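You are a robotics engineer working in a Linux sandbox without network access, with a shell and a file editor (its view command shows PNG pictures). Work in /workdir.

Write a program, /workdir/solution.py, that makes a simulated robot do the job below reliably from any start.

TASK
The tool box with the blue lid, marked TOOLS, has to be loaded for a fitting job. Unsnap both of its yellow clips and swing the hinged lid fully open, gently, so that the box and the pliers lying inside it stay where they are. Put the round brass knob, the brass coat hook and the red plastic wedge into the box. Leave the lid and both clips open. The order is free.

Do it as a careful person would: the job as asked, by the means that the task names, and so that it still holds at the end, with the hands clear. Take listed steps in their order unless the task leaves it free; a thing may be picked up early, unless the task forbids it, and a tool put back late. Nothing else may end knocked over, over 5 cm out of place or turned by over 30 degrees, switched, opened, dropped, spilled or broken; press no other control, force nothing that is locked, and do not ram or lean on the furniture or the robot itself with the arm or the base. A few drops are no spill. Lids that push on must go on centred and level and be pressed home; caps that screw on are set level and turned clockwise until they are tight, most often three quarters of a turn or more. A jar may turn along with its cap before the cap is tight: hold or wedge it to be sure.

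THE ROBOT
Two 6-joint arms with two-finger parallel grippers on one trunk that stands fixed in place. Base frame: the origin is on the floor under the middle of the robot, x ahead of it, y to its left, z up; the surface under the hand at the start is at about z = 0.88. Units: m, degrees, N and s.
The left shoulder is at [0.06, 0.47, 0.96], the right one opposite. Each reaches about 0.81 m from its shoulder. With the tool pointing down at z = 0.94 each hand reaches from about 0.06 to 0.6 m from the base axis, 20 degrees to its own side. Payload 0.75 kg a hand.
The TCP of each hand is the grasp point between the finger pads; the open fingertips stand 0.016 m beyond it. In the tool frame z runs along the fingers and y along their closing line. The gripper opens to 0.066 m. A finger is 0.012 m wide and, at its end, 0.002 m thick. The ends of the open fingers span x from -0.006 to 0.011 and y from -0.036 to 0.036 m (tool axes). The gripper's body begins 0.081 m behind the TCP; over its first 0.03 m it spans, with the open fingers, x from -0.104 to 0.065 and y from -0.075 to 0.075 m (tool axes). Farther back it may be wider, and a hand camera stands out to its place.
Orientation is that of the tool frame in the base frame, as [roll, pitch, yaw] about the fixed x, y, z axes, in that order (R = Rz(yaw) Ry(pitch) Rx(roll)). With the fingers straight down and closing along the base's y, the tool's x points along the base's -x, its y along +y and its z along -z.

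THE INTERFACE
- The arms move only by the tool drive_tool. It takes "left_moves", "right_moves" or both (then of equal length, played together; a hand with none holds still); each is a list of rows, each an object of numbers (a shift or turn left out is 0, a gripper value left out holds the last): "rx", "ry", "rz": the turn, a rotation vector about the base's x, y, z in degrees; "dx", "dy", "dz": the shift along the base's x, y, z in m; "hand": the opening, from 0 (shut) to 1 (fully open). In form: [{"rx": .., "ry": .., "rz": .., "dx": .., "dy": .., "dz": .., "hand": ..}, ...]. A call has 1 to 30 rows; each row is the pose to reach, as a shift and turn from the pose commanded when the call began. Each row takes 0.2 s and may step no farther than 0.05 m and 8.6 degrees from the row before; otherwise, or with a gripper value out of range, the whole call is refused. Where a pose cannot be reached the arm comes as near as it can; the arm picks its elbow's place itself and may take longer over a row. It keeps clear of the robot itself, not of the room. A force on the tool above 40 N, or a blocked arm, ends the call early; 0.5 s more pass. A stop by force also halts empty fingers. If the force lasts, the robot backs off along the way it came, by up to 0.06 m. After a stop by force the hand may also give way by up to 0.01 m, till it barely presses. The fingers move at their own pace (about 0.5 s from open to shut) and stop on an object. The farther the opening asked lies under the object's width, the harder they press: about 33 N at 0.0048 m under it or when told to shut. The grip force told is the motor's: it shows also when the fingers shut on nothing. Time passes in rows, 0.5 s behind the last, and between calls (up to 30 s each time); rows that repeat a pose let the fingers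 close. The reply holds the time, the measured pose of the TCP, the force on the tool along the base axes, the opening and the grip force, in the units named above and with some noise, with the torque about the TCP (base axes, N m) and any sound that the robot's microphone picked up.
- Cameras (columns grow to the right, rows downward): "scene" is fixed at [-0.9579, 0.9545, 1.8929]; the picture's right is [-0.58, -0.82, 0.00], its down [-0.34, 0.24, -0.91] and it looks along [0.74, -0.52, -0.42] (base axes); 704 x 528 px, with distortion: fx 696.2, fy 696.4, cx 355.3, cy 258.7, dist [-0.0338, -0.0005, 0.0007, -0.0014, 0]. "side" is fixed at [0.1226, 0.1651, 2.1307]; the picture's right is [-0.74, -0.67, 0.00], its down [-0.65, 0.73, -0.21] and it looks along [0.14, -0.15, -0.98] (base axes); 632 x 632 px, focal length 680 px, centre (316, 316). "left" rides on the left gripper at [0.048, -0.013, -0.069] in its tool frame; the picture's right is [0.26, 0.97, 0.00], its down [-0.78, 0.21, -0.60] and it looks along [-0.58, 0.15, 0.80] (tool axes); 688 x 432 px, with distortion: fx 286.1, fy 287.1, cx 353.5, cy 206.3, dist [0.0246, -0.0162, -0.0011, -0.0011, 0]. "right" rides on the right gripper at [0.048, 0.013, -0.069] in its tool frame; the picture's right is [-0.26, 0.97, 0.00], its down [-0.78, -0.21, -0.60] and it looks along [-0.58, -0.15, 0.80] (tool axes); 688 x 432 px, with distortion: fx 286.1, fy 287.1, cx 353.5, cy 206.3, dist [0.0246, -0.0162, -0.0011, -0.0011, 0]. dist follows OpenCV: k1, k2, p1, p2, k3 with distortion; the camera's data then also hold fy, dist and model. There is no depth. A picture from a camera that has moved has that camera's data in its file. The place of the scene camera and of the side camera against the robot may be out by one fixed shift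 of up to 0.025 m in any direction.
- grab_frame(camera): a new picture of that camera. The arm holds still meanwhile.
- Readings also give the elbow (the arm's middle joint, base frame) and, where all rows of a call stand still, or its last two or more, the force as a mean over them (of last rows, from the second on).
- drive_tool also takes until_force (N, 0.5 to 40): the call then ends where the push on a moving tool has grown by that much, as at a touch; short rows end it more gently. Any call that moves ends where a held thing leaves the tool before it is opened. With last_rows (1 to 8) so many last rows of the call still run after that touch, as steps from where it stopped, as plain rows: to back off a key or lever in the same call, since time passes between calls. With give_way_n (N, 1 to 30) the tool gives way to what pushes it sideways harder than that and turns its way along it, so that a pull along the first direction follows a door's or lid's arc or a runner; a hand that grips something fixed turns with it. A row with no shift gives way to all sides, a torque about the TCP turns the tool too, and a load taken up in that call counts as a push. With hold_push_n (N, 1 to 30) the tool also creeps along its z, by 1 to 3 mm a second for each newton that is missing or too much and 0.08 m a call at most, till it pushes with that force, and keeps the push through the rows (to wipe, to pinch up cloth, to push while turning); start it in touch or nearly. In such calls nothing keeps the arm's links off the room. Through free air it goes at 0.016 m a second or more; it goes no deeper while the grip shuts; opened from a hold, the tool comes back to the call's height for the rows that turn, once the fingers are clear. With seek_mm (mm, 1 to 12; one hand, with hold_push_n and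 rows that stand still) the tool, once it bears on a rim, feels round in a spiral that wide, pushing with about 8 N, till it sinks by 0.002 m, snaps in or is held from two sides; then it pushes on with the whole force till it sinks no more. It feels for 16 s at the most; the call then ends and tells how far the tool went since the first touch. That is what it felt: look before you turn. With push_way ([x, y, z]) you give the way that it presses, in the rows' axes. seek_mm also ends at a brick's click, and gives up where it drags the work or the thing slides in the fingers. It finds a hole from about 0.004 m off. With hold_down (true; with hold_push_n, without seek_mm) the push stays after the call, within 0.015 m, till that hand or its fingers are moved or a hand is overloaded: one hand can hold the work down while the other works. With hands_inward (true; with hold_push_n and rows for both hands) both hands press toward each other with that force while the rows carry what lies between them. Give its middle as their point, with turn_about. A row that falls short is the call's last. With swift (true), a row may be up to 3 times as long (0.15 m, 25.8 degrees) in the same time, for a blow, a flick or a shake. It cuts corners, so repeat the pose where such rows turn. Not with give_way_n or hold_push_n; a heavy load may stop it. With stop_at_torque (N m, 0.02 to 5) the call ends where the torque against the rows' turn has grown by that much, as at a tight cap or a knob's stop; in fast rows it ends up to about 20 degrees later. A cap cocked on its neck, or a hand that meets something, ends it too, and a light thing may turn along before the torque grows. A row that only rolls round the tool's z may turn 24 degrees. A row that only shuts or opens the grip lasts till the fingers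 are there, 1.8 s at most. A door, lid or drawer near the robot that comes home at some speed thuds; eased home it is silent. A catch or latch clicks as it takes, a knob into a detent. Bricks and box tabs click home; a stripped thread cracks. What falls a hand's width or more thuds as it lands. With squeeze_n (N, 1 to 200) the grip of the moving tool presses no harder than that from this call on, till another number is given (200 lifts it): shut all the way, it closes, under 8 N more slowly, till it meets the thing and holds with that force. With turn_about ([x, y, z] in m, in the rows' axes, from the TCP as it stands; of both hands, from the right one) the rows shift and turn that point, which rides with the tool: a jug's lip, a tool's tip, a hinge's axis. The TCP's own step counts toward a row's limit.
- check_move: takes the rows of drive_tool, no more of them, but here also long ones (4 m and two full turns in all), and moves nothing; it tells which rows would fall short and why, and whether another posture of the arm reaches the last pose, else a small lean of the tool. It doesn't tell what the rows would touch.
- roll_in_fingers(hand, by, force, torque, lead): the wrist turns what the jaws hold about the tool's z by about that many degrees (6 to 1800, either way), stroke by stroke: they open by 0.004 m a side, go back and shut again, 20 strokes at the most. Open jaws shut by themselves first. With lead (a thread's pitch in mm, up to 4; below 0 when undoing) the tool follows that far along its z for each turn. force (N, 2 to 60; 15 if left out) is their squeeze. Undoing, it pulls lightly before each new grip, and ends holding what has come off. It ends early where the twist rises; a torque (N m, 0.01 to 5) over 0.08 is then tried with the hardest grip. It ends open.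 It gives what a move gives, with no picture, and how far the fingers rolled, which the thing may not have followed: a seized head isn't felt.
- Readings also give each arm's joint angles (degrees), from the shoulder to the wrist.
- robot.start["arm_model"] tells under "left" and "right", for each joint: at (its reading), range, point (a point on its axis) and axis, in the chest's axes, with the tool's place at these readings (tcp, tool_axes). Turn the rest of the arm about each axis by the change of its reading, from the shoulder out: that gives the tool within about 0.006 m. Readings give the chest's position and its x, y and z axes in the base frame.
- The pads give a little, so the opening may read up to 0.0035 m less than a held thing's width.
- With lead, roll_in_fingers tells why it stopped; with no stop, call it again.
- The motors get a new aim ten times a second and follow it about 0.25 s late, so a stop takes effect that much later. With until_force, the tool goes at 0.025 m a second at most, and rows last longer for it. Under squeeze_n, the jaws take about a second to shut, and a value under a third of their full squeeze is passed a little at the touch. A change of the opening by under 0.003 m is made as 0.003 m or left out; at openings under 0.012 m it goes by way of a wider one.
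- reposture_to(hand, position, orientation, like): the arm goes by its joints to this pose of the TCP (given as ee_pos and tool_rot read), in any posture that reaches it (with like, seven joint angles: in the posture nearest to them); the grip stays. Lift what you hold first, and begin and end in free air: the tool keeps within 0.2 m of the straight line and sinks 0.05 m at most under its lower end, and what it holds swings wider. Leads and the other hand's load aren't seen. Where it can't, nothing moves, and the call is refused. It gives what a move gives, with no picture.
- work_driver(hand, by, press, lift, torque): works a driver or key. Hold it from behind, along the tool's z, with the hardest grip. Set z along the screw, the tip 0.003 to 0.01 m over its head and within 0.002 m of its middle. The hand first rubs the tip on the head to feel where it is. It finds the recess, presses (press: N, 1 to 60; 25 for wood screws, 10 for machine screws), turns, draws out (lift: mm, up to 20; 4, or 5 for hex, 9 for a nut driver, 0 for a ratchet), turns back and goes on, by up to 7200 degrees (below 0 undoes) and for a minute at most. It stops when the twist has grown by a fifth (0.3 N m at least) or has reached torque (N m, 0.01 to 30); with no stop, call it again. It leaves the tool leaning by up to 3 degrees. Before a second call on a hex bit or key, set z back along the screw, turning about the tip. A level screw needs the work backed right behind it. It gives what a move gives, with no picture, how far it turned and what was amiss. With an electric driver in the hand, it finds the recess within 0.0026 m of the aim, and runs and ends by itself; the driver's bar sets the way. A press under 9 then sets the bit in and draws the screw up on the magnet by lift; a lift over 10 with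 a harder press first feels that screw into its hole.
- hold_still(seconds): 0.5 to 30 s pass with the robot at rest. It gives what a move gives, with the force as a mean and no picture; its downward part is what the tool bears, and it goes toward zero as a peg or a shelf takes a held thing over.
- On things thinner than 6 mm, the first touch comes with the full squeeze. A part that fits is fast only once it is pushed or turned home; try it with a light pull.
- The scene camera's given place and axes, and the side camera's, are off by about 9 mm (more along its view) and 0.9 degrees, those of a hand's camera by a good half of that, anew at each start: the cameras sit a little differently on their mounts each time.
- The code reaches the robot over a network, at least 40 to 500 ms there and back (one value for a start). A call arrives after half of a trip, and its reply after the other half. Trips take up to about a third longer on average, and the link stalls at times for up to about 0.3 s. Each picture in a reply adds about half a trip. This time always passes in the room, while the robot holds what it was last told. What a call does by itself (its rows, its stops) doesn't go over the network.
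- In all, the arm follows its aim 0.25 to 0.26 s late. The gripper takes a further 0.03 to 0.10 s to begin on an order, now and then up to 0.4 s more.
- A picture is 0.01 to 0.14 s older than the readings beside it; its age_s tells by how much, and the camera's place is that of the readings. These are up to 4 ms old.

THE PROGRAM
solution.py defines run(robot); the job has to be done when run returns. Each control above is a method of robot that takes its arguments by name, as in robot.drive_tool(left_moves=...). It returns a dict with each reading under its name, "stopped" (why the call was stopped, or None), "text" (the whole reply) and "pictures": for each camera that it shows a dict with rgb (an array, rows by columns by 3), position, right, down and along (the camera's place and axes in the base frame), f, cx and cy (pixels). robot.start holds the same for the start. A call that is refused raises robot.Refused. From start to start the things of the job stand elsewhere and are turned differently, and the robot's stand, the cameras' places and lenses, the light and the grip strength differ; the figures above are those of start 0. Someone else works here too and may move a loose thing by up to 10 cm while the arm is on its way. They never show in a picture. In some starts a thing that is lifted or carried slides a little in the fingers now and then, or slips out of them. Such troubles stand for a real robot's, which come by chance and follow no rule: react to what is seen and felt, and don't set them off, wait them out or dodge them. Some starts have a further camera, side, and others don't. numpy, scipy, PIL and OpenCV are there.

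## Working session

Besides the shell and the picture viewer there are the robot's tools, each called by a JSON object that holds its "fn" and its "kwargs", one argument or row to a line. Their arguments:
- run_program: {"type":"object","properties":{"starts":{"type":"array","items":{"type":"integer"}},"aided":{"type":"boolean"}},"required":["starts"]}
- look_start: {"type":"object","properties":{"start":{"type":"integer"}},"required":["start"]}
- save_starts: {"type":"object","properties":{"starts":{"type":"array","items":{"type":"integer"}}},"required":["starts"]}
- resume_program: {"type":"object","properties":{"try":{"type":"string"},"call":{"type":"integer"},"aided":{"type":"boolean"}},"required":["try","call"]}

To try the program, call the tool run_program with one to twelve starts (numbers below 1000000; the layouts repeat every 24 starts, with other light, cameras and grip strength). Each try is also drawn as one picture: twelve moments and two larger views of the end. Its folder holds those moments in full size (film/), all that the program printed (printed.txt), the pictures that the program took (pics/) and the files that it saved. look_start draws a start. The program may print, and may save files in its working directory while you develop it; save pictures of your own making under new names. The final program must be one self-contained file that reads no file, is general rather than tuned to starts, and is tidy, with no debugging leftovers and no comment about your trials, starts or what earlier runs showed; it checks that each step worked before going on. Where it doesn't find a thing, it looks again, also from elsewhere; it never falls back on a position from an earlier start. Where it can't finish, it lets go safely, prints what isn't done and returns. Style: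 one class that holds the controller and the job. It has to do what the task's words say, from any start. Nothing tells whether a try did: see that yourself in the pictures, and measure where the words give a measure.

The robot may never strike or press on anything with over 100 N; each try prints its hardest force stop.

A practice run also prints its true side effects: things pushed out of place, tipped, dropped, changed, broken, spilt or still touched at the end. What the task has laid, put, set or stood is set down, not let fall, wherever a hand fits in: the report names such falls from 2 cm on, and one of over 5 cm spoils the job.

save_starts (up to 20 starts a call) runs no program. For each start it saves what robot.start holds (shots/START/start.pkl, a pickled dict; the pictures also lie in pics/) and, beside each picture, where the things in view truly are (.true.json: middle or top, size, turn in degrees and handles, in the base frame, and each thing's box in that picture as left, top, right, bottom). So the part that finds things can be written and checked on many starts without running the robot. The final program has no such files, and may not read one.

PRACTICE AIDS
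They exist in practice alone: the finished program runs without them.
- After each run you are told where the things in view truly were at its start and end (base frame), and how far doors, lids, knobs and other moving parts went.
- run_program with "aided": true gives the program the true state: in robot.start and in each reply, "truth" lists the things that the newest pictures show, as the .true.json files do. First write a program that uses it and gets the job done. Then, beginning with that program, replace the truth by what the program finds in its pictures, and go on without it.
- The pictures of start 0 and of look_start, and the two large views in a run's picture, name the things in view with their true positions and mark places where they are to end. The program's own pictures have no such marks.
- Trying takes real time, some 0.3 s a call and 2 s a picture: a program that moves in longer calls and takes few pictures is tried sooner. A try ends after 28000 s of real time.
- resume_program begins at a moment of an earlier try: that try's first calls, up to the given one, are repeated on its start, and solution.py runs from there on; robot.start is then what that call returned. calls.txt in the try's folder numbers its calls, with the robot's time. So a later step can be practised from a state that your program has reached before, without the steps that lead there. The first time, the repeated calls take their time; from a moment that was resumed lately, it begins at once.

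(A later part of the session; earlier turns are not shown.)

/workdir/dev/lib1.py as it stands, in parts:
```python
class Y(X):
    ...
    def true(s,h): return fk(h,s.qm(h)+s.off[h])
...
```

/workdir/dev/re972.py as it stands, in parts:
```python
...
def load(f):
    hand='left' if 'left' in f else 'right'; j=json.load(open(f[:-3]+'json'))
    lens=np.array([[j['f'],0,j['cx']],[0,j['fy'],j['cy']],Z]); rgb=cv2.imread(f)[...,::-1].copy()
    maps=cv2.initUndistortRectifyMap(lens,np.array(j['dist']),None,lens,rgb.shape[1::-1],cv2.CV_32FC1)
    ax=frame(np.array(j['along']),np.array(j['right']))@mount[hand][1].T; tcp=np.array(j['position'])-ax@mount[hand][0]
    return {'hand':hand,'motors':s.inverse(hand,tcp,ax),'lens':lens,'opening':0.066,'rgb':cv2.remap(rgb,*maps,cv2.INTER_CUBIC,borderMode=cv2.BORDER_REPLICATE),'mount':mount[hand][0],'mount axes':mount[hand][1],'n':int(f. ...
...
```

```bash
cd /workdir && sed -n 173,445p solution.py
```

```text
class ToolBoxJob:
    """The controller and the job. A step that cannot be carried out raises RuntimeError."""

    def __init__(self, robot):
        self.robot = robot
        self.state = robot.start
        self.random = np.random.default_rng(0)
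        chest = np.array(self.state["chest position"])
        self.shoulder = {hand: chest + self.state["arm_model"][hand]["point"][1] for hand in HANDS}
        self.error = {hand: np.zeros(12) for hand in HANDS}
        self.aim = {hand: self.motors(hand) for hand in HANDS}
        self.target = dict(self.aim)
        self.lean = {hand: np.zeros(6) for hand in HANDS}
        self.trim = {hand: np.zeros(6) for hand in HANDS}
        self.load = {hand: np.zeros((0, 4)) for hand in HANDS}
        self.ways_out = {}
        self.white = {}
        self.wall = None
        self.box = None
        self.sightings = []
        self.lid = 0.0
        self.clips = dict.fromkeys(SIDES, 0.0)
        self.cups = []
        self.found = {}
        self.held = None

    # ---------------------------------------------------------------- kinematics

    def forward(self, hand, posture):
        """TCP, tool axes, elbow and wrist for one posture or an array of them."""
        q = np.moveaxis(posture, -1, 0)
        upper = turn(2, q[0]) @ turn(1, q[1])
        fore = upper @ turn(1, q[2] - np.pi / 2)
        axes = fore @ turn(0, q[3]) @ turn(1, q[4]) @ turn(0, q[5]) @ WRIST_TO_TOOL
        elbow = self.shoulder[hand] + upper @ UPPER_ARM
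        wrist = elbow + FOREARM * fore[..., 0]
        return wrist + WRIST_TO_TCP * axes[..., 2], axes, elbow, wrist

    def inverse(self, hand, tcp, axes):
        """The postures for tool poses; for a pose out of reach the arm is left stretched."""
        x, y, z = np.moveaxis(tcp - WRIST_TO_TCP * axes[..., 2] - self.shoulder[hand], -1, 0)
        out, upper = np.hypot(x, y), np.linalg.norm(UPPER_ARM)
        span = np.hypot(out, z)
        bend = np.arccos(np.clip((upper ** 2 + span ** 2 - FOREARM ** 2) / (2 * upper * span), -1, 1))
        swing, lift = np.arctan2(y, x), np.arctan2(out, z) - bend - np.arctan2(UPPER_ARM[0], UPPER_ARM[2])
        elbow = turn(1, lift) @ UPPER_ARM
        pitch = np.arctan2(elbow[..., 2] - z, out - elbow[..., 0])
        m = flip(turn(2, swing) @ turn(1, pitch)) @ axes @ WRIST_TO_TOOL.T
        return np.stack([swing, lift, pitch - lift + np.pi / 2, np.arctan2(m[..., 1, 0], -m[..., 2, 0]),
                         np.arccos(np.clip(m[..., 0, 0], -1, 1)), np.arctan2(m[..., 0, 1], m[..., 0, 2])], -1)

    @staticmethod
    def slack(posture):
        """How far postures keep from the joint limits and from folding the hand onto the forearm."""
        limits = np.minimum(posture - LOWEST, HIGHEST - posture).min(-1)
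        return np.minimum(limits, np.maximum(140 * DEG - abs(posture[..., 5]), 90 * DEG - posture[..., 4]))

    def motors(self, hand):
        axes = Rotation.from_euler("xyz", self.state[hand + "_tool_rot"], degrees=True).as_matrix()
        return self.inverse(hand, np.array(self.state[hand + "_ee_pos"]), axes)

    def posture(self, hand):
        return self.motors(hand) + self.error[hand][:6]

    def pose(self, hand):
        return self.forward(hand, self.posture(hand))[:2]

    def width(self, hand):
        return self.state[hand + "_width"]

    # ---------------------------------------------------------------- room to move

    def box_frame(self, box=None):
        x, y, yaw = self.box if box is None else box
        return np.array([x, y, BENCH]), turn(2, yaw)

    def lid_frame(self, angle, box=None):
        origin, axes = self.box_frame(box)
        return origin + axes @ HINGE, axes @ turn(1, angle)

    def box_blocks(self):
        """The walls, handles, clips and lid of the box."""
        place, blocks = self.box_frame(), []
        for side in SIDES:
            clip_top = 0.13 if self.clips[side] > 75 * DEG else 0.178
            blocks += [
                block([side * (HALF_DEPTH - WALL), -HALF_LENGTH, 0], [side * HALF_DEPTH, HALF_LENGTH, HEIGHT], *place),
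                block([-HALF_DEPTH, side * (HALF_LENGTH - WALL), 0], [HALF_DEPTH, side * HALF_LENGTH, HEIGHT], *place),
                block([-0.055, side * HALF_LENGTH, 0.105], [0.055, side * 0.246, 0.119], *place),
                block([FIN_FRONT, side * 0.085, 0.085], [-HALF_DEPTH, side * 0.178, clip_top], *place)]
        place = self.lid_frame(self.lid)
        return blocks + [block([-LID_RADIUS, -0.196, 0], [0, 0.196, LID_THICKNESS], *place),
                         block([-TAB_RADIUS, -0.04, TAB_STEP], [-LID_RADIUS, 0.04, LID_THICKNESS], *place)]

    def room_blocks(self, without=None):
        """The drawer fronts, the robot's own stand and whatever is on the bench beside the box."""
        blocks = [block([self.wall, -2, 0], [2, 2, 2]), block([-0.3, -0.04, 0], [-0.08, 0.04, 2])]
        blocks += [block([-0.14, -0.09, -0.2], [0.08, 0.09, 0.02], self.shoulder[hand]) for hand in HANDS]
        for x, y in self.cups:
            blocks += [block([-0.05, -0.029, 0], [0.05, 0.029, 0.08], np.array([x, y, BENCH]), turn(2, angle * DEG))
                       for angle in (0, 60, 120)]
        return blocks + [cuboid for name in self.found if name != without for cuboid in self.thing_blocks(name)]

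    def clearance(self, hand, postures, blocks, opening=FULL_OPENING, tips_down=False):
        """The least gap to the blocks and the bench in each posture; tips_down lets the tips touch the bench."""
        finger = FINGER + [0, opening / 2, 0, 0]
        spheres = np.vstack([PALM, finger, finger * [1, -1, 1, 1], self.load[hand]])
        tcp, axes, elbow, wrist = self.forward(hand, postures)
        forearm = wrist[:, None] + (elbow - wrist)[:, None] * np.linspace(0, 1, 7)[:, None]
        centres = np.concatenate([forearm, tcp[:, None] + spheres[:, :3] @ flip(axes)], axis=1)
        radii = np.r_[np.full(7, 0.04), spheres[:, 3]]
        height = (centres[..., 2] - radii - BENCH)[:, :7 + len(PALM) if tips_down else None]
        return np.minimum((distance_to(blocks, centres) - radii).min(1), height.min(1))

    def route(self, hand, goal):
        """Postures that lead from the present one to the goal, well clear of everything."""
        blocks, start = self.room_blocks() + self.box_blocks(), self.posture(hand)
        ends = np.array([start, goal])
        end_gaps, end_slack = self.clearance(hand, ends, blocks, self.width(hand)), min(self.slack(ends).min(), 0)
        end_tcps, end_axes = self.forward(hand, ends)[:2]

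        def free(a, b):
            path = np.linspace(a, b, 3 + int(abs(b - a).max() / (2 * DEG)))
            away = np.linalg.norm(self.forward(hand, path)[0][:, None] - end_tcps, axis=2)
            needed = np.minimum((end_gaps - 0.25 * abs(end_gaps) - 0.002 + 0.2 * away).min(1), 0.035)
            return (self.slack(path).min() >= end_slack - 1e-6
                    and (self.clearance(hand, path, blocks, self.width(hand)) >= needed).all())

        if free(start, goal):
            return [goal]
        shifts = grid((0, -0.04, -0.09), (0,), (0, 0.05, 0.1, 0.16, 0.22))[1:, None]
        raised = self.inverse(hand, end_tcps + shifts, end_axes).reshape(-1, 6)
        # A load is kept over the bench, and low.
        hindmost, ceiling = (end_tcps[:, 0].min() - 0.01, end_tcps[:, 2].max()) if len(self.load[hand]) else (-9, 9)
        for spread in (15 * DEG, 30 * DEG):
            strewn = start + (goal - start) * self.random.random((250, 1)) + self.random.normal(0, spread, (250, 6))
            nodes = np.vstack([raised, REST, strewn])
            nodes = nodes[self.forward(hand, nodes)[0][:, 0] > hindmost]
            nodes = nodes[(self.slack(nodes) > 0) & (self.clearance(hand, nodes, blocks, self.width(hand)) > 0.02)]
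            nodes = np.vstack([ends, nodes[:70]])
            toll = 0.15 + 5 * np.maximum(self.forward(hand, nodes)[0][:, 2] - ceiling, 0)
            cost = toll[:, None] + toll + np.linalg.norm((nodes[:, None] - nodes) * [2, 2, 2, 1, 1, 0.5], axis=2)
            checked = {}
            while True:
                before = dijkstra(cost, indices=1, return_predecessors=True)[1]
                if before[0] < 0:
                    break
                chain = [0]
                while chain[-1] != 1:
                    chain.append(before[chain[-1]])
                for i, j in zip(chain, chain[1:]):
                    if (i, j) not in checked:
                        checked[i, j] = checked[j, i] = free(nodes[i], nodes[j])
                    if not checked[i, j]:
                        cost[i, j] = cost[j, i] = 0
                        break
                else:
                    return list(nodes[chain[1:]])
        raise RuntimeError(f"the {hand} arm has no free way")

    # ---------------------------------------------------------------- moving

    def borne(self, hand, postures):
        """The motor postures under which the arm, sagging, takes these postures."""
        reach = np.linalg.norm((self.forward(hand, postures)[3] - self.shoulder[hand])[..., :2], axis=-1)
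        return postures - self.error[hand][:6] + SAG + reach[..., None] * SAG_BY_REACH

    def orders(self, hand, path):
        """Motor postures that bring the soft, sticky joints along a path, in twenty steps to each leg."""
        legs = zip([self.target[hand], *path], path)
        postures = np.vstack([self.target[hand]] + [np.linspace(a, b, 21)[1:] for a, b in legs])
        leans = [self.lean[hand]]
        for change in np.diff(postures, axis=0):
            leans.append(np.clip(leans[-1] + change / (0.15 * DEG), -1, 1))
        self.target[hand], self.lean[hand] = postures[-1], leans[-1]
        return np.vstack([self.aim[hand], (self.borne(hand, postures) + FRICTION * leans)[1:]])

    def drive(self, paths, opening=None, step=0.035):
        """Moves one hand or both through postures."""
        orders, effort = {hand: self.orders(hand, path) for hand, path in paths.items()}, 1e-6
        for hand, motors in orders.items():
            tcp, axes = self.forward(hand, motors)[:2]
            turned = Rotation.from_matrix(axes[1:] @ flip(axes[:-1])).magnitude()
            effort = np.maximum(effort, np.max([np.linalg.norm(np.diff(tcp, axis=0), axis=1) / step, turned / (7 * DEG),
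                                                abs(np.diff(motors, axis=0)).max(1) / (9 * DEG)], axis=0))
        clock = np.r_[0, np.cumsum(effort)]
        ticks = np.linspace(0, clock[-1], int(np.ceil(clock[-1])) + 1)[1:]
        grip = {} if opening is None else {"hand": float(np.clip(opening / FULL_OPENING, 0, 1))}
        for part in np.array_split(ticks, int(np.ceil(len(ticks) / 25))):
            moves = {}
            for hand, motors in orders.items():
                rows = np.stack([np.interp(part, clock, joint) for joint in motors.T], axis=1)
                tcp, axes = self.forward(hand, np.vstack([self.aim[hand], rows]))[:2]
                values = np.c_[tcp - tcp[0], Rotation.from_matrix(axes @ axes[0].T).as_rotvec(degrees=True)][1:]
                moves[hand + "_moves"] = [dict(zip(("dx", "dy", "dz", "rx", "ry", "rz"), row), **grip)
                                          for row in values.tolist()]
                self.aim[hand] = rows[-1]
            try:
                self.state = self.robot.drive_tool(**moves)
                trouble = self.state["stopped"]
            except self.robot.Refused as refusal:
                trouble = f"refused: {refusal}"
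            if trouble:
                for hand in paths:
                    self.target[hand], self.trim[hand] = self.posture(hand), np.zeros(6)
                    self.aim[hand], self.lean[hand] = self.borne(hand, self.target[hand]), np.zeros(6)
                raise RuntimeError(f"a move was {trouble}")

    def grip(self, hand, opening):
        self.drive({hand: [self.target[hand]]}, opening)
        return self.width(hand)

    def park(self, hand):
        if abs(self.target[hand] - REST).max() > 1 * DEG:
            self.drive({hand: self.route(hand, REST)})

    def travel(self, hand, goal):
        """Moves a hand through free air, with the other one out of its way."""
        self.park(HANDS[hand == "left"])
        self.trim[hand] = np.zeros(6)
        self.drive({hand: self.route(hand, goal)})

    def settle(self, hand, tcp, axes, within=0.0015):
        """Takes up what the soft joints have left between the tool and a pose in free air."""
        goal = self.inverse(hand, tcp, axes)
        for _ in range(3):
            if np.linalg.norm(self.pose(hand)[0] - tcp) < within:
                break
            self.trim[hand] = np.clip(self.target[hand] - self.posture(hand), -2.5 * DEG, 2.5 * DEG)
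            self.drive({hand: [goal + self.trim[hand]]})

    def slide(self, hand, tcp, axes, step=0.012):
        """Moves the tool along a straight line."""
        start, start_axes = self.forward(hand, self.target[hand] - self.trim[hand])[:2]
        share = np.linspace(0, 1, 7)[1:, None]
        between = Rotation.from_rotvec(share * Rotation.from_matrix(axes @ start_axes.T).as_rotvec()).as_matrix()
        path = self.inverse(hand, start + share * (tcp - start), between @ start_axes)
        self.drive({hand: path + self.trim[hand]}, step=step)

    def lower(self, hand, tcp, axes, touch):
        """Sinks to a pose in small steps; with touch, on until the tips rest lightly on what is about that high."""
        for level in tcp[2] - np.arange(-0.003, 0.017, 0.003):
            self.slide(hand, np.r_[tcp[:2], level], axes, step=0.006)
            excess = self.state[hand + "_force"][2] - TOUCH
            if excess > 0:
                # The tips stay down, for a deep grasp, but must be free to slide as the fingers shut.
                self.slide(hand, np.r_[tcp[:2], level + excess / STIFFNESS + 0.0008], axes)
                return
            if not touch and self.pose(hand)[0][2] < tcp[2] + 0.002:
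                return

    def leave_box(self, hand):
        """Takes a hand that is in the box back up the way it came, from wherever it has got to."""
        path = self.ways_out[hand]
        passed = np.count_nonzero(self.forward(hand, path[:-1])[0][:, 2] < self.pose(hand)[0][2] + 0.01)
        self.drive({hand: path[passed:] + self.trim[hand]}, step=0.015)
        del self.ways_out[hand]

    def back_off(self, hand):
        """Takes the tool out of the box, or draws it back along itself as far as that gains it room."""
        if hand in self.ways_out:
            self.leave_box(hand)
            return
        tcp, axes = self.pose(hand)
        path = self.inverse(hand, tcp - np.linspace(0, 0.2, 11)[:, None] * axes[:, 2], axes)
        path = path[:max(1, np.cumprod(self.slack(path) > 0).sum())]
        gaps = self.clearance(hand, path, self.room_blocks() + self.box_blocks(), self.width(hand))
        self.trim[hand] = np.zeros(6)
        self.drive({hand: path[:np.minimum(gaps, 0.025).argmax() + 1]}, step=0.015)

    # ---------------------------------------------------------------- cameras

    def view(self, hand):
```

```bash
cd /workdir && sed -n 922,1196p solution.py
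```

```text
        return min(plans, key=lambda plan: plan["price"], default={"price": 9 * BARRED})

    # ---------------------------------------------------------------- the box

    def view_clip(self, side, distance):
        origin, axes = self.box_frame()
        return self.look(origin + axes @ [-0.135, side * 0.11, 0.145], axes @ [0.7, 0, -1], distance, [SIDES[side]])

    def inspect_clip(self, side):
        """Looks at a clip, notes its angle and corrects the place of the box."""
        for distance in (0.15, 0.15, 0.25):
            view = self.view_clip(side, distance)
            if view and self.find_box([view], side):
                return
        raise RuntimeError("a clip could not be seen")

    def open_clip(self, side):
        """Takes a clip by its fin and turns it until its bar is off the lid."""
        hand = SIDES[side]
        self.inspect_clip(side)
        for _ in range(3):
            if self.clips[side] > CLIP_OPEN - 10 * DEG:
                return
            origin, axes = self.box_frame()
            tcp, back = origin + axes @ [FIN_FRONT - 0.006, side * CLIP_PIVOT[1], CLIP_PIVOT[2]], -axes[:, 0]
            start = self.clips[side] if self.clips[side] > 8 * DEG else 0
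            tools = axes @ turn(0, -side * np.linspace(start, CLIP_OPEN + 10 * DEG, 11)) @ frame(X, Z)
            self.travel(hand, self.inverse(hand, tcp + APPROACH * back, tools[0]))
            self.grip(hand, 0.035)
            for gap in (APPROACH, 0.012):
                self.slide(hand, tcp + gap * back, tools[0])
                self.settle(hand, tcp + gap * back, tools[0])
            for _ in range(3):
                self.slide(hand, tcp, tools[0])
                width = self.grip(hand, 0)
                if 0.002 < width < 0.011:
                    # Drawing back a little keeps the soft arm from shoving the box toward the drawers.
                    self.drive({hand: self.inverse(hand, tcp + 0.002 * back, tools[1:]) + self.trim[hand]})
                    self.clips[side], tools = CLIP_OPEN, tools[::-1]
                    break
                self.grip(hand, 0.035)
                tcp = tcp + 0.006 * (back if width > 0.01 else -back)
            self.grip(hand, 0.035)
            self.slide(hand, tcp + 0.06 * back, tools[0])
            self.grip(hand, FULL_OPENING)
            self.inspect_clip(side)
        if self.clips[side] <= CLIP_OPEN - 10 * DEG:
            raise RuntimeError(f"the {hand} clip did not open")

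    def inspect_lid(self, hand):
        for distance in (0.2, 0.2, 0.3):
            origin, axes = self.box_frame()
            view = self.look(origin + axes @ [0, 0, 0.24], axes @ [1, 0, -0.5], distance, [hand])
            maps = self.evidence([view] if view else [], "blue")
            angle = self.best_angle(maps, self.lid_parts)
            if self.agreement(maps, self.lid_parts(angle), 5000) > 0.6:
                self.lid = min(angle, LID_OPEN)
                return
        raise RuntimeError("the lid could not be seen")

    def inspect_box(self):
        """Finds the open box anew, as it may have been pushed; what lies in it has gone along."""
        before, contents = self.box, {name: found for name, found in self.found.items() if self.in_box(found[1])}
        for distance in (0.15, 0.2, 0.25):
            views = [view for side in SIDES if (view := self.view_clip(side, distance))]
            if self.find_box(views):
                for name, (rest, place) in contents.items():
                    self.found[name] = rest, self.box + turn(2, self.box[2] - before[2]) @ (place - before)
                return
        raise RuntimeError("the box could not be seen")

    def lifting_pose(self, angle, tool, gap=None):
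        """The TCP with which the upper fingertip bears under the lid's tab; a gap keeps it off the tab."""
        radius = 0.2165 + 0.006 * np.clip((angle / DEG - 55) / 20, 0, 1)
        depth = min(TAB_STEP, LID_OPENING * np.cos(angle)) if gap is None else -gap
        origin, axes = self.lid_frame(angle)
        return origin + axes @ [-radius, 0, depth] - TIP * tool[:, 2] - (LID_OPENING / 2 + 0.001) * Z

    def open_lid(self):
        """Raises the lid on a fingertip and eases it back against its stop, or the drawers if they come first."""
        self.box = np.mean(self.sightings, axis=0)
        hand, (hinge, axes) = "left" if self.box[1] > 0 else "right", self.lid_frame(0)
        room = np.arcsin(np.clip((self.wall - hinge[0] - LID_THICKNESS) / TAB_RADIUS, -1, 1))
        top = min(LID_OPEN + 2 * DEG, 91.2 * DEG + room)
        if self.lid:
            self.inspect_lid(hand)
        start = min(self.lid, top - 12 * DEG) if self.lid > 6 * DEG else 0
        tool, back = axes @ frame(X, Y if hand == "left" else -Y), -axes[:, 0]
        tcp = self.lifting_pose(start, tool, gap=0.005)
        self.travel(hand, self.inverse(hand, tcp + APPROACH * back, tool))
        self.grip(hand, LID_OPENING)
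        for gap in (APPROACH, 0):
            self.slide(hand, tcp + gap * back, tool)
            self.settle(hand, tcp + gap * back, tool)
        angles = np.r_[np.arange(start + 5 * DEG, top - 12 * DEG, 6 * DEG), top - 10 * DEG]
        self.trim[hand], self.lid = np.zeros(6), top
        self.drive({hand: [self.inverse(hand, self.lifting_pose(angle, tool), tool) for angle in angles]}, step=0.012)
        with contextlib.suppress(RuntimeError):
            self.slide(hand, self.lifting_pose(top, tool), tool, step=0.002)
        self.slide(hand, self.pose(hand)[0] + 0.06 * back + 0.005 * Z, tool)
        self.grip(hand, FULL_OPENING)
        self.inspect_lid(hand)
        if self.lid < top - 10 * DEG:
            raise RuntimeError("the lid is not fully open")

    # ---------------------------------------------------------------- the things

    def hold_pose(self, name, hold, back=0.0):
        origin, axes = self.thing_frame(self.found[name][1])
        return origin + axes @ (hold["tcp"] - back * hold["axes"][:, 2]), axes @ hold["axes"]

    def take(self, name, hold):
        """Comes down on a thing, watching it, and grasps it or presses on it; returns how far above plan it did."""
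        hand = hold["hand"]
        self.travel(hand, self.inverse(hand, *self.hold_pose(name, hold, APPROACH)))
        for back in (APPROACH, 0.018):
            self.slide(hand, *self.hold_pose(name, hold, back))
            self.settle(hand, *self.hold_pose(name, hold, back))
            if not self.track(hand, name):
                raise RuntimeError(f"the {name} is no longer where it was")
            if not hold["width"]:
                self.grip(hand, 0)
                break
        tcp, tool = self.hold_pose(name, hold)
        self.lower(hand, tcp, tool, hold["touch"])
        if hold["width"]:
            if abs(self.grip(hand, 0) - hold["width"]) > 0.006:
                raise RuntimeError(f"the {name} was not grasped well")
            self.held = name, hold
            self.load[hand] = np.c_[hold["load"], np.full(len(hold["load"]), 0.001)]
        return self.pose(hand)[0][2] - tcp[2]

    def check_grasp(self):
        name, hold = self.held
        if self.width(hold["hand"]) < 0.003:
            raise RuntimeError(f"the {name} slipped from the fingers")

    def release(self, name, hold):
        """Opens the fingers just enough, and notes where the thing then lies."""
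        hand = hold["hand"]
        tcp, tool = self.pose(hand)
        axes = tool @ hold["axes"].T
        place = np.r_[(tcp - axes @ hold["tcp"])[:2], np.arctan2(axes[1, 0], axes[0, 0])]
        self.found[name] = self.found[name][0], place
        self.held, self.load[hand] = None, np.zeros((0, 4))
        self.grip(hand, self.width(hand) + 2 * RELEASE)

    def shift(self, name, plan):
        """Moves a thing over the bench, just clear of it or drawn along under the fingertips."""
        hold, hand = plan["hold"], plan["hold"]["hand"]
        rise = self.take(name, hold) + (0.012 if hold["width"] else -0.006)
        tcps = plan["tcps"] + self.hold_pose(name, hold)[0] - plan["tcps"][0] + rise * Z
        self.drive({hand: self.inverse(hand, tcps, plan["axes"])[:-1] + self.trim[hand]}, step=0.01)
        if hold["width"]:
            self.slide(hand, tcps[-2] - 0.011 * Z, plan["axes"][-1], step=0.005)
        self.release(name, hold)
        self.slide(hand, plan["tcps"][-1], plan["axes"][-1])
        self.grip(hand, FULL_OPENING)

    def put_in(self, name, plan):
        """Carries a thing into the box and sets it down; tells whether it is then seen to lie there."""
        hold, hand, tcps, tools = plan["hold"], plan["hold"]["hand"], plan["tcps"], plan["axes"]
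        path = self.inverse(hand, tcps, tools)
        bottom = tcps[0] + self.take(name, hold) * Z
        self.slide(hand, *self.hold_pose(name, hold, APPROACH))
        self.check_grasp()
        self.travel(hand, path[-1])
        self.settle(hand, tcps[-1], tools[-1], within=0.003)
        self.check_grasp()
        self.ways_out[hand] = path
        self.drive({hand: path[-2:3:-1] + self.trim[hand]}, step=0.015)
        near = bottom + 1.5 * (tcps[1] - tcps[0])
        self.slide(hand, near, tools[0])
        with contextlib.suppress(RuntimeError):
            self.settle(hand, near, tools[0], within=0.003)
            self.slide(hand, bottom, tools[0], step=0.005)
        if self.pose(hand)[0][2] > near[2]:
            raise RuntimeError(f"the {name} could not be lowered onto the floor of the box")
        self.release(name, hold)
        self.leave_box(hand)
        self.grip(hand, FULL_OPENING)
        return self.track(hand, name)

    def let_go(self):
        """After a failed step: sets down what is still held, where it was taken, and gets the hands clear."""
        if self.held:
            name, hold = self.held
            hand = hold["hand"]
            if self.width(hand) > 0.003:
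                self.back_off(hand)
                self.travel(hand, self.inverse(hand, *self.hold_pose(name, hold, APPROACH)))
                self.slide(hand, *self.hold_pose(name, hold, 0.002), step=0.008)
            self.release(name, hold)
        for hand in HANDS:
            if abs(self.target[hand] - REST).max() > 1 * DEG:
                self.grip(hand, self.width(hand) + 2 * RELEASE)
                self.back_off(hand)
                self.grip(hand, FULL_OPENING)

    def stow(self, name):
        """Gets a thing into the box; one that lies awkwardly is first shifted on the bench."""
        shifts = 0
        for _ in range(9):
            self.locate(name)
            if self.in_box(self.found[name][1]):
                return
            plans = [self.landing(name, self.holds(hand, name)) for hand in 2 * HANDS]
            plan = min(plans, key=lambda plan: plan["price"])
            detour = self.shifting(name) if plan["price"] > HANDY and shifts < 4 else plan
            try:
                if detour["price"] < min(plan["price"] - 0.5, BARRED):
                    shifts += 1
                    self.shift(name, detour)
                elif plan["price"] < BARRED and self.put_in(name, plan):
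                    return
            except RuntimeError as trouble:
                print(f"Trying again, as {trouble}.")
                self.let_go()
                self.inspect_box()
        raise RuntimeError(f"the {name} could not be set down in it")

    # ---------------------------------------------------------------- the job

    def get_bearings(self):
        """Calibrates the arms, and finds the box and what stands and lies round it."""
        for scatter in (0, 3 * DEG, 3 * DEG):
            views = self.survey(scatter)
            if self.calibrate(views):
                self.balance(views)
                if self.find_box(views):
                    break
        else:
            raise RuntimeError("the tool box was not found")
        self.find_cups(views)
        for name in LOAD:
            if name not in self.found:
                self.attempt(f"the {name}", self.locate, name,
                             self.peaks(self.thing_evidence(views, name), BENCH + 0.008, 0.04, 3))

    def attempt(self, what, step, *arguments):
        """Tries a step up to three times, getting the hands clear after each failure; tells whether it worked."""
        for failures in range(4):
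            try:
                if failures or self.held:
                    self.let_go()
                if failures < 3:
                    step(*arguments)
                    return True
            except Exception as trouble:
                print(f"Trouble with {what}: {trouble}.")
        return False

    def run(self):
        undone = ["the left clip", "the right clip", "the lid", *(f"the {name}" for name in LOAD)]

        def do(what, step, *arguments):
            if self.attempt(what, step, *arguments):
                undone.remove(what)
            return what not in undone

        if (self.attempt("the first look", self.get_bearings)
                and do("the left clip", self.open_clip, 1) and do("the right clip", self.open_clip, -1)
                and (do("the lid", self.open_lid) or self.lid > LID_CLEAR)
                and self.attempt("the pliers", self.locate, "pliers", [self.box[:2]])):
            # What lies on the side that the box stands away from goes first, while there is a choice of spots.
            sides = {name: (place[1] - self.box[1]) * self.box[1] for name, (_, place) in self.found.items()}
            for name in sorted(LOAD, key=lambda name: sides.get(name, 1) > 0):
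                do(f"the {name}", self.stow, name)
        for hand in HANDS:
            self.attempt(f"the {hand} arm", self.park, hand)
        print(f"Not done: {', '.join(undone)}." if undone else "The box is open and loaded.")


def run(robot):
    ToolBoxJob(robot).run()
```

```bash
cd /workdir && python3 - <<'E'
import json,glob
rows=[]
for s in range(24):
    things={}
    for f in glob.glob(f'shots/{s}/**/*.true.json',recursive=True):
        d=json.load(open(f))
        for t in (d if isinstance(d,list) else d.get('things',[])):
            things[t.get('name')]=t
    if s==10:
        for n,t in things.items():
            if 'lid' in n or n=='tool box' or 'drawer' in n: print(n,{k:v for k,v in t.items() if k not in('name','box')})
    dr=[t for n,t in things.items() if 'drawer' in n]
    if 'tool box' in things and dr:
        rows.append((s,things['tool box']['middle'][0],min(t['middle'][0] for t in dr)))
for s,b,d in sorted(rows,key=lambda r:r[2]-r[1])[:8]: print(s,b,d,round(d-b,3))
E
cat runs/049_start2410/calls.txt | awk '$2>120 && $2<175' | tr '\n' ';'; ls runs/049_start2410/pics | tr '\n' ' ' | cut -c1-1500
```

```text
70 120.7 s drive_tool;71 121.8 s drive_tool;72 126.0 s drive_tool;73 126.2 s grab_frame;74 131.0 s drive_tool;75 132.1 s drive_tool;76 133.1 s drive_tool;77 134.0 s drive_tool;78 135.5 s drive_tool;79 139.1 s drive_tool;80 142.6 s drive_tool;81 146.7 s drive_tool;82 148.8 s drive_tool;83 150.0 s drive_tool;84 152.3 s drive_tool;85 152.5 s grab_frame;86 157.0 s drive_tool;87 157.3 s grab_frame;88 162.9 s drive_tool;89 166.2 s drive_tool;90 166.4 s grab_frame;000_left.json 000_left.png 000_right.json 000_right.png 000_scene.json 000_scene.png 000_side.json 000_side.png 001_left.json 001_left.png 002_right.json 002_right.png 005_left.json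 005_left.png 006_right.json 006_right.png 008_left.json 008_left.png 009_right.json 009_right.png 012_left.json 012_left.png 013_right.json 013_right.png 015_left.json 015_left.png 016_right.json 016_right.png 019_left.json 019_left.png 020_right.json 020_right.png 022_left.json 022_left.png 023_right.json 023_right.png 026_left.json 026_left.png 027_right.json 027_right.png 029_left.json 029_left.png 030_right.json 030_right.png 033_left.json 033_left.png 034_right.json 034_right.png 040_right.json 040_right.png 044_left.json 044_left.png 048_right.json 048_right.png 052_left.json 052_left.png 070_left.json 070_left.png 074_right.json 074_right.png 091_right.json 091_right.png 106_right.json 106_right.png 109_right.json 109_right.png 113_left.json 113_left.png 123_right.json 123_right.png 128_right.json 128_right.png 151_right.json 151_right.png 153_right.json 153_right.png 157_right.json 157_right.png 170_right.json 170_right.png 176_right.json 176_right.png 178_right.json 178_right.png 193_right.json 193_right.png 195_right.json 195_right.png 200_right.json 200_right.png 203_right.json 203_right.png 216_right.json 216_right.png Traceback (most recent call last):
  File "<stdin>", line 14, in <module>
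KeyError: 'middle'
```

```bash
cd /workdir && f=$(find shots/10 -name '*.true.json' | head -1); echo $f; head -c 1200 $f; echo; cat dev/lays.py | head -30
```

```text
shots/10/pics/000_side.true.json
{"time_s": 0.0, "things": [{"name": "tool box left latch", "centre": [0.386, -0.08, 1.006], "handles": [[0.375, -0.08, 1.0]], "moves": "turns", "axis": [-1.0, 0.0, 0.0], "pivot": [0.405, -0.08, 1.0], "now": 0.0, "shut_open": [0.0, 90.0], "box": [297, 428, 320, 445]}, {"name": "tool box right latch", "centre": [0.386, -0.32, 1.006], "handles": [[0.375, -0.32, 1.0]], "moves": "turns", "axis": [1.0, 0.0, 0.0], "pivot": [0.405, -0.32, 1.0], "now": 0.0, "shut_open": [0.0, 90.0], "box": [342, 291, 365, 315]}, {"name": "tool box lid", "centre": [0.503, -0.2, 1.048], "handles": [[0.39, -0.2, 1.052]], "moves": "turns", "axis": [0.0, 1.0, 0.0], "pivot": [0.609, -0.2, 1.04], "now": -0.0, "shut_open": [0.0, 100.0], "box": [163, 217, 358, 479]}, {"name": "cabinet knob", "centre": [0.441, -0.534, 0.892], "size": [0.03, 0.03, 0.024], "yaw": -91.0, "tilt": 0, "foot_top_z": [0.88, 0.904], "box": [350, 204, 365, 220]}, {"name": "tool box", "centre": [0.505, -0.2, 0.96], "size": [0.49, 0.2, 0.16], "yaw": -90.0, "tilt": 0, "foot_top_z": [0.88, 1.04], "handles": [[0.505, 0.035, 0.992], [0.505, -0.435, 0.992]], "box": [173, 218, 356, 494]}, {"name": "coat hook", "centre": [0.351, 0.111, 0.887], "size": 
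from lay import *
for k in range(24):
    s,T=layout(k); print(k,'box',s.box.round(3),'wall',s.wall,'lid',round(s.lid/DEG),*[(n[:4],(p[:2]-s.box[:2]).round(3).tolist(),round(p[2]/DEG)) for n,(r,p) in s.found.items() if n!='pliers'],'cups',[c.round(2).tolist() for c in s.cups], 'pl', T.get('pliers',{}).get('centre'))
```

```bash
cd /workdir && python3 - <<'E'
import json,glob,math
rows=[]
for s in range(24):
    things={}
    for f in glob.glob(f'shots/{s}/pics/*.true.json'):
        for t in json.load(open(f))['things']: things[t['name']]=t
    dr=[t for n,t in things.items() if 'drawer' in n and 'handles' in t]
    if s==10:
        for t in dr: print(t['name'],t['centre'],t['handles'])
    if 'tool box lid' in things and dr:
        hinge=things['tool box lid']['pivot'][0]; h=min(t['handles'][0][0] for t in dr)
        rows.append((round(h-hinge,3),s,hinge,h))
for r in sorted(rows)[:8]: print('gap hinge->drawer handle',r)
print('needed at 100 deg: ',round(0.229*math.sin(math.radians(10))+0.016*math.cos(math.radians(10)),3),' at 90 deg: 0.016')
E
```

```text
small angle bracket drawer [0.717, -0.486, 1.1] [[0.634, -0.486, 1.09]]
tiny wire connector drawer [0.717, 0.374, 1.202] [[0.634, 0.374, 1.192]]
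tiny metric fluted dowel drawer [0.717, 0.374, 1.1] [[0.634, 0.374, 1.09]]
small metric wall anchor drawer [0.717, -0.486, 1.034] [[0.634, -0.486, 1.024]]
large angle bracket drawer [0.717, -0.582, 1.1] [[0.634, -0.582, 1.09]]
large inch fluted dowel drawer [0.717, -0.344, 1.202] [[0.634, -0.344, 1.192]]
gap hinge->drawer handle (0.025, 10, 0.609, 0.634)
gap hinge->drawer handle (0.07, 0, 0.514, 0.584)
gap hinge->drawer handle (0.07, 1, 0.514, 0.584)
gap hinge->drawer handle (0.07, 2, 0.514, 0.584)
gap hinge->drawer handle (0.07, 4, 0.514, 0.584)
gap hinge->drawer handle (0.07, 5, 0.514, 0.584)
gap hinge->drawer handle (0.07, 6, 0.514, 0.584)
gap hinge->drawer handle (0.07, 7, 0.514, 0.584)
needed at 100 deg:  0.056  at 90 deg: 0.016
```

```bash
cd /workdir && cmp solution.py runs/050_start2418/solution.py && cmp solution.py runs/049_start2410/solution.py && echo "solution.py is the version that was tried"
```

```text
solution.py is the version that was tried
```

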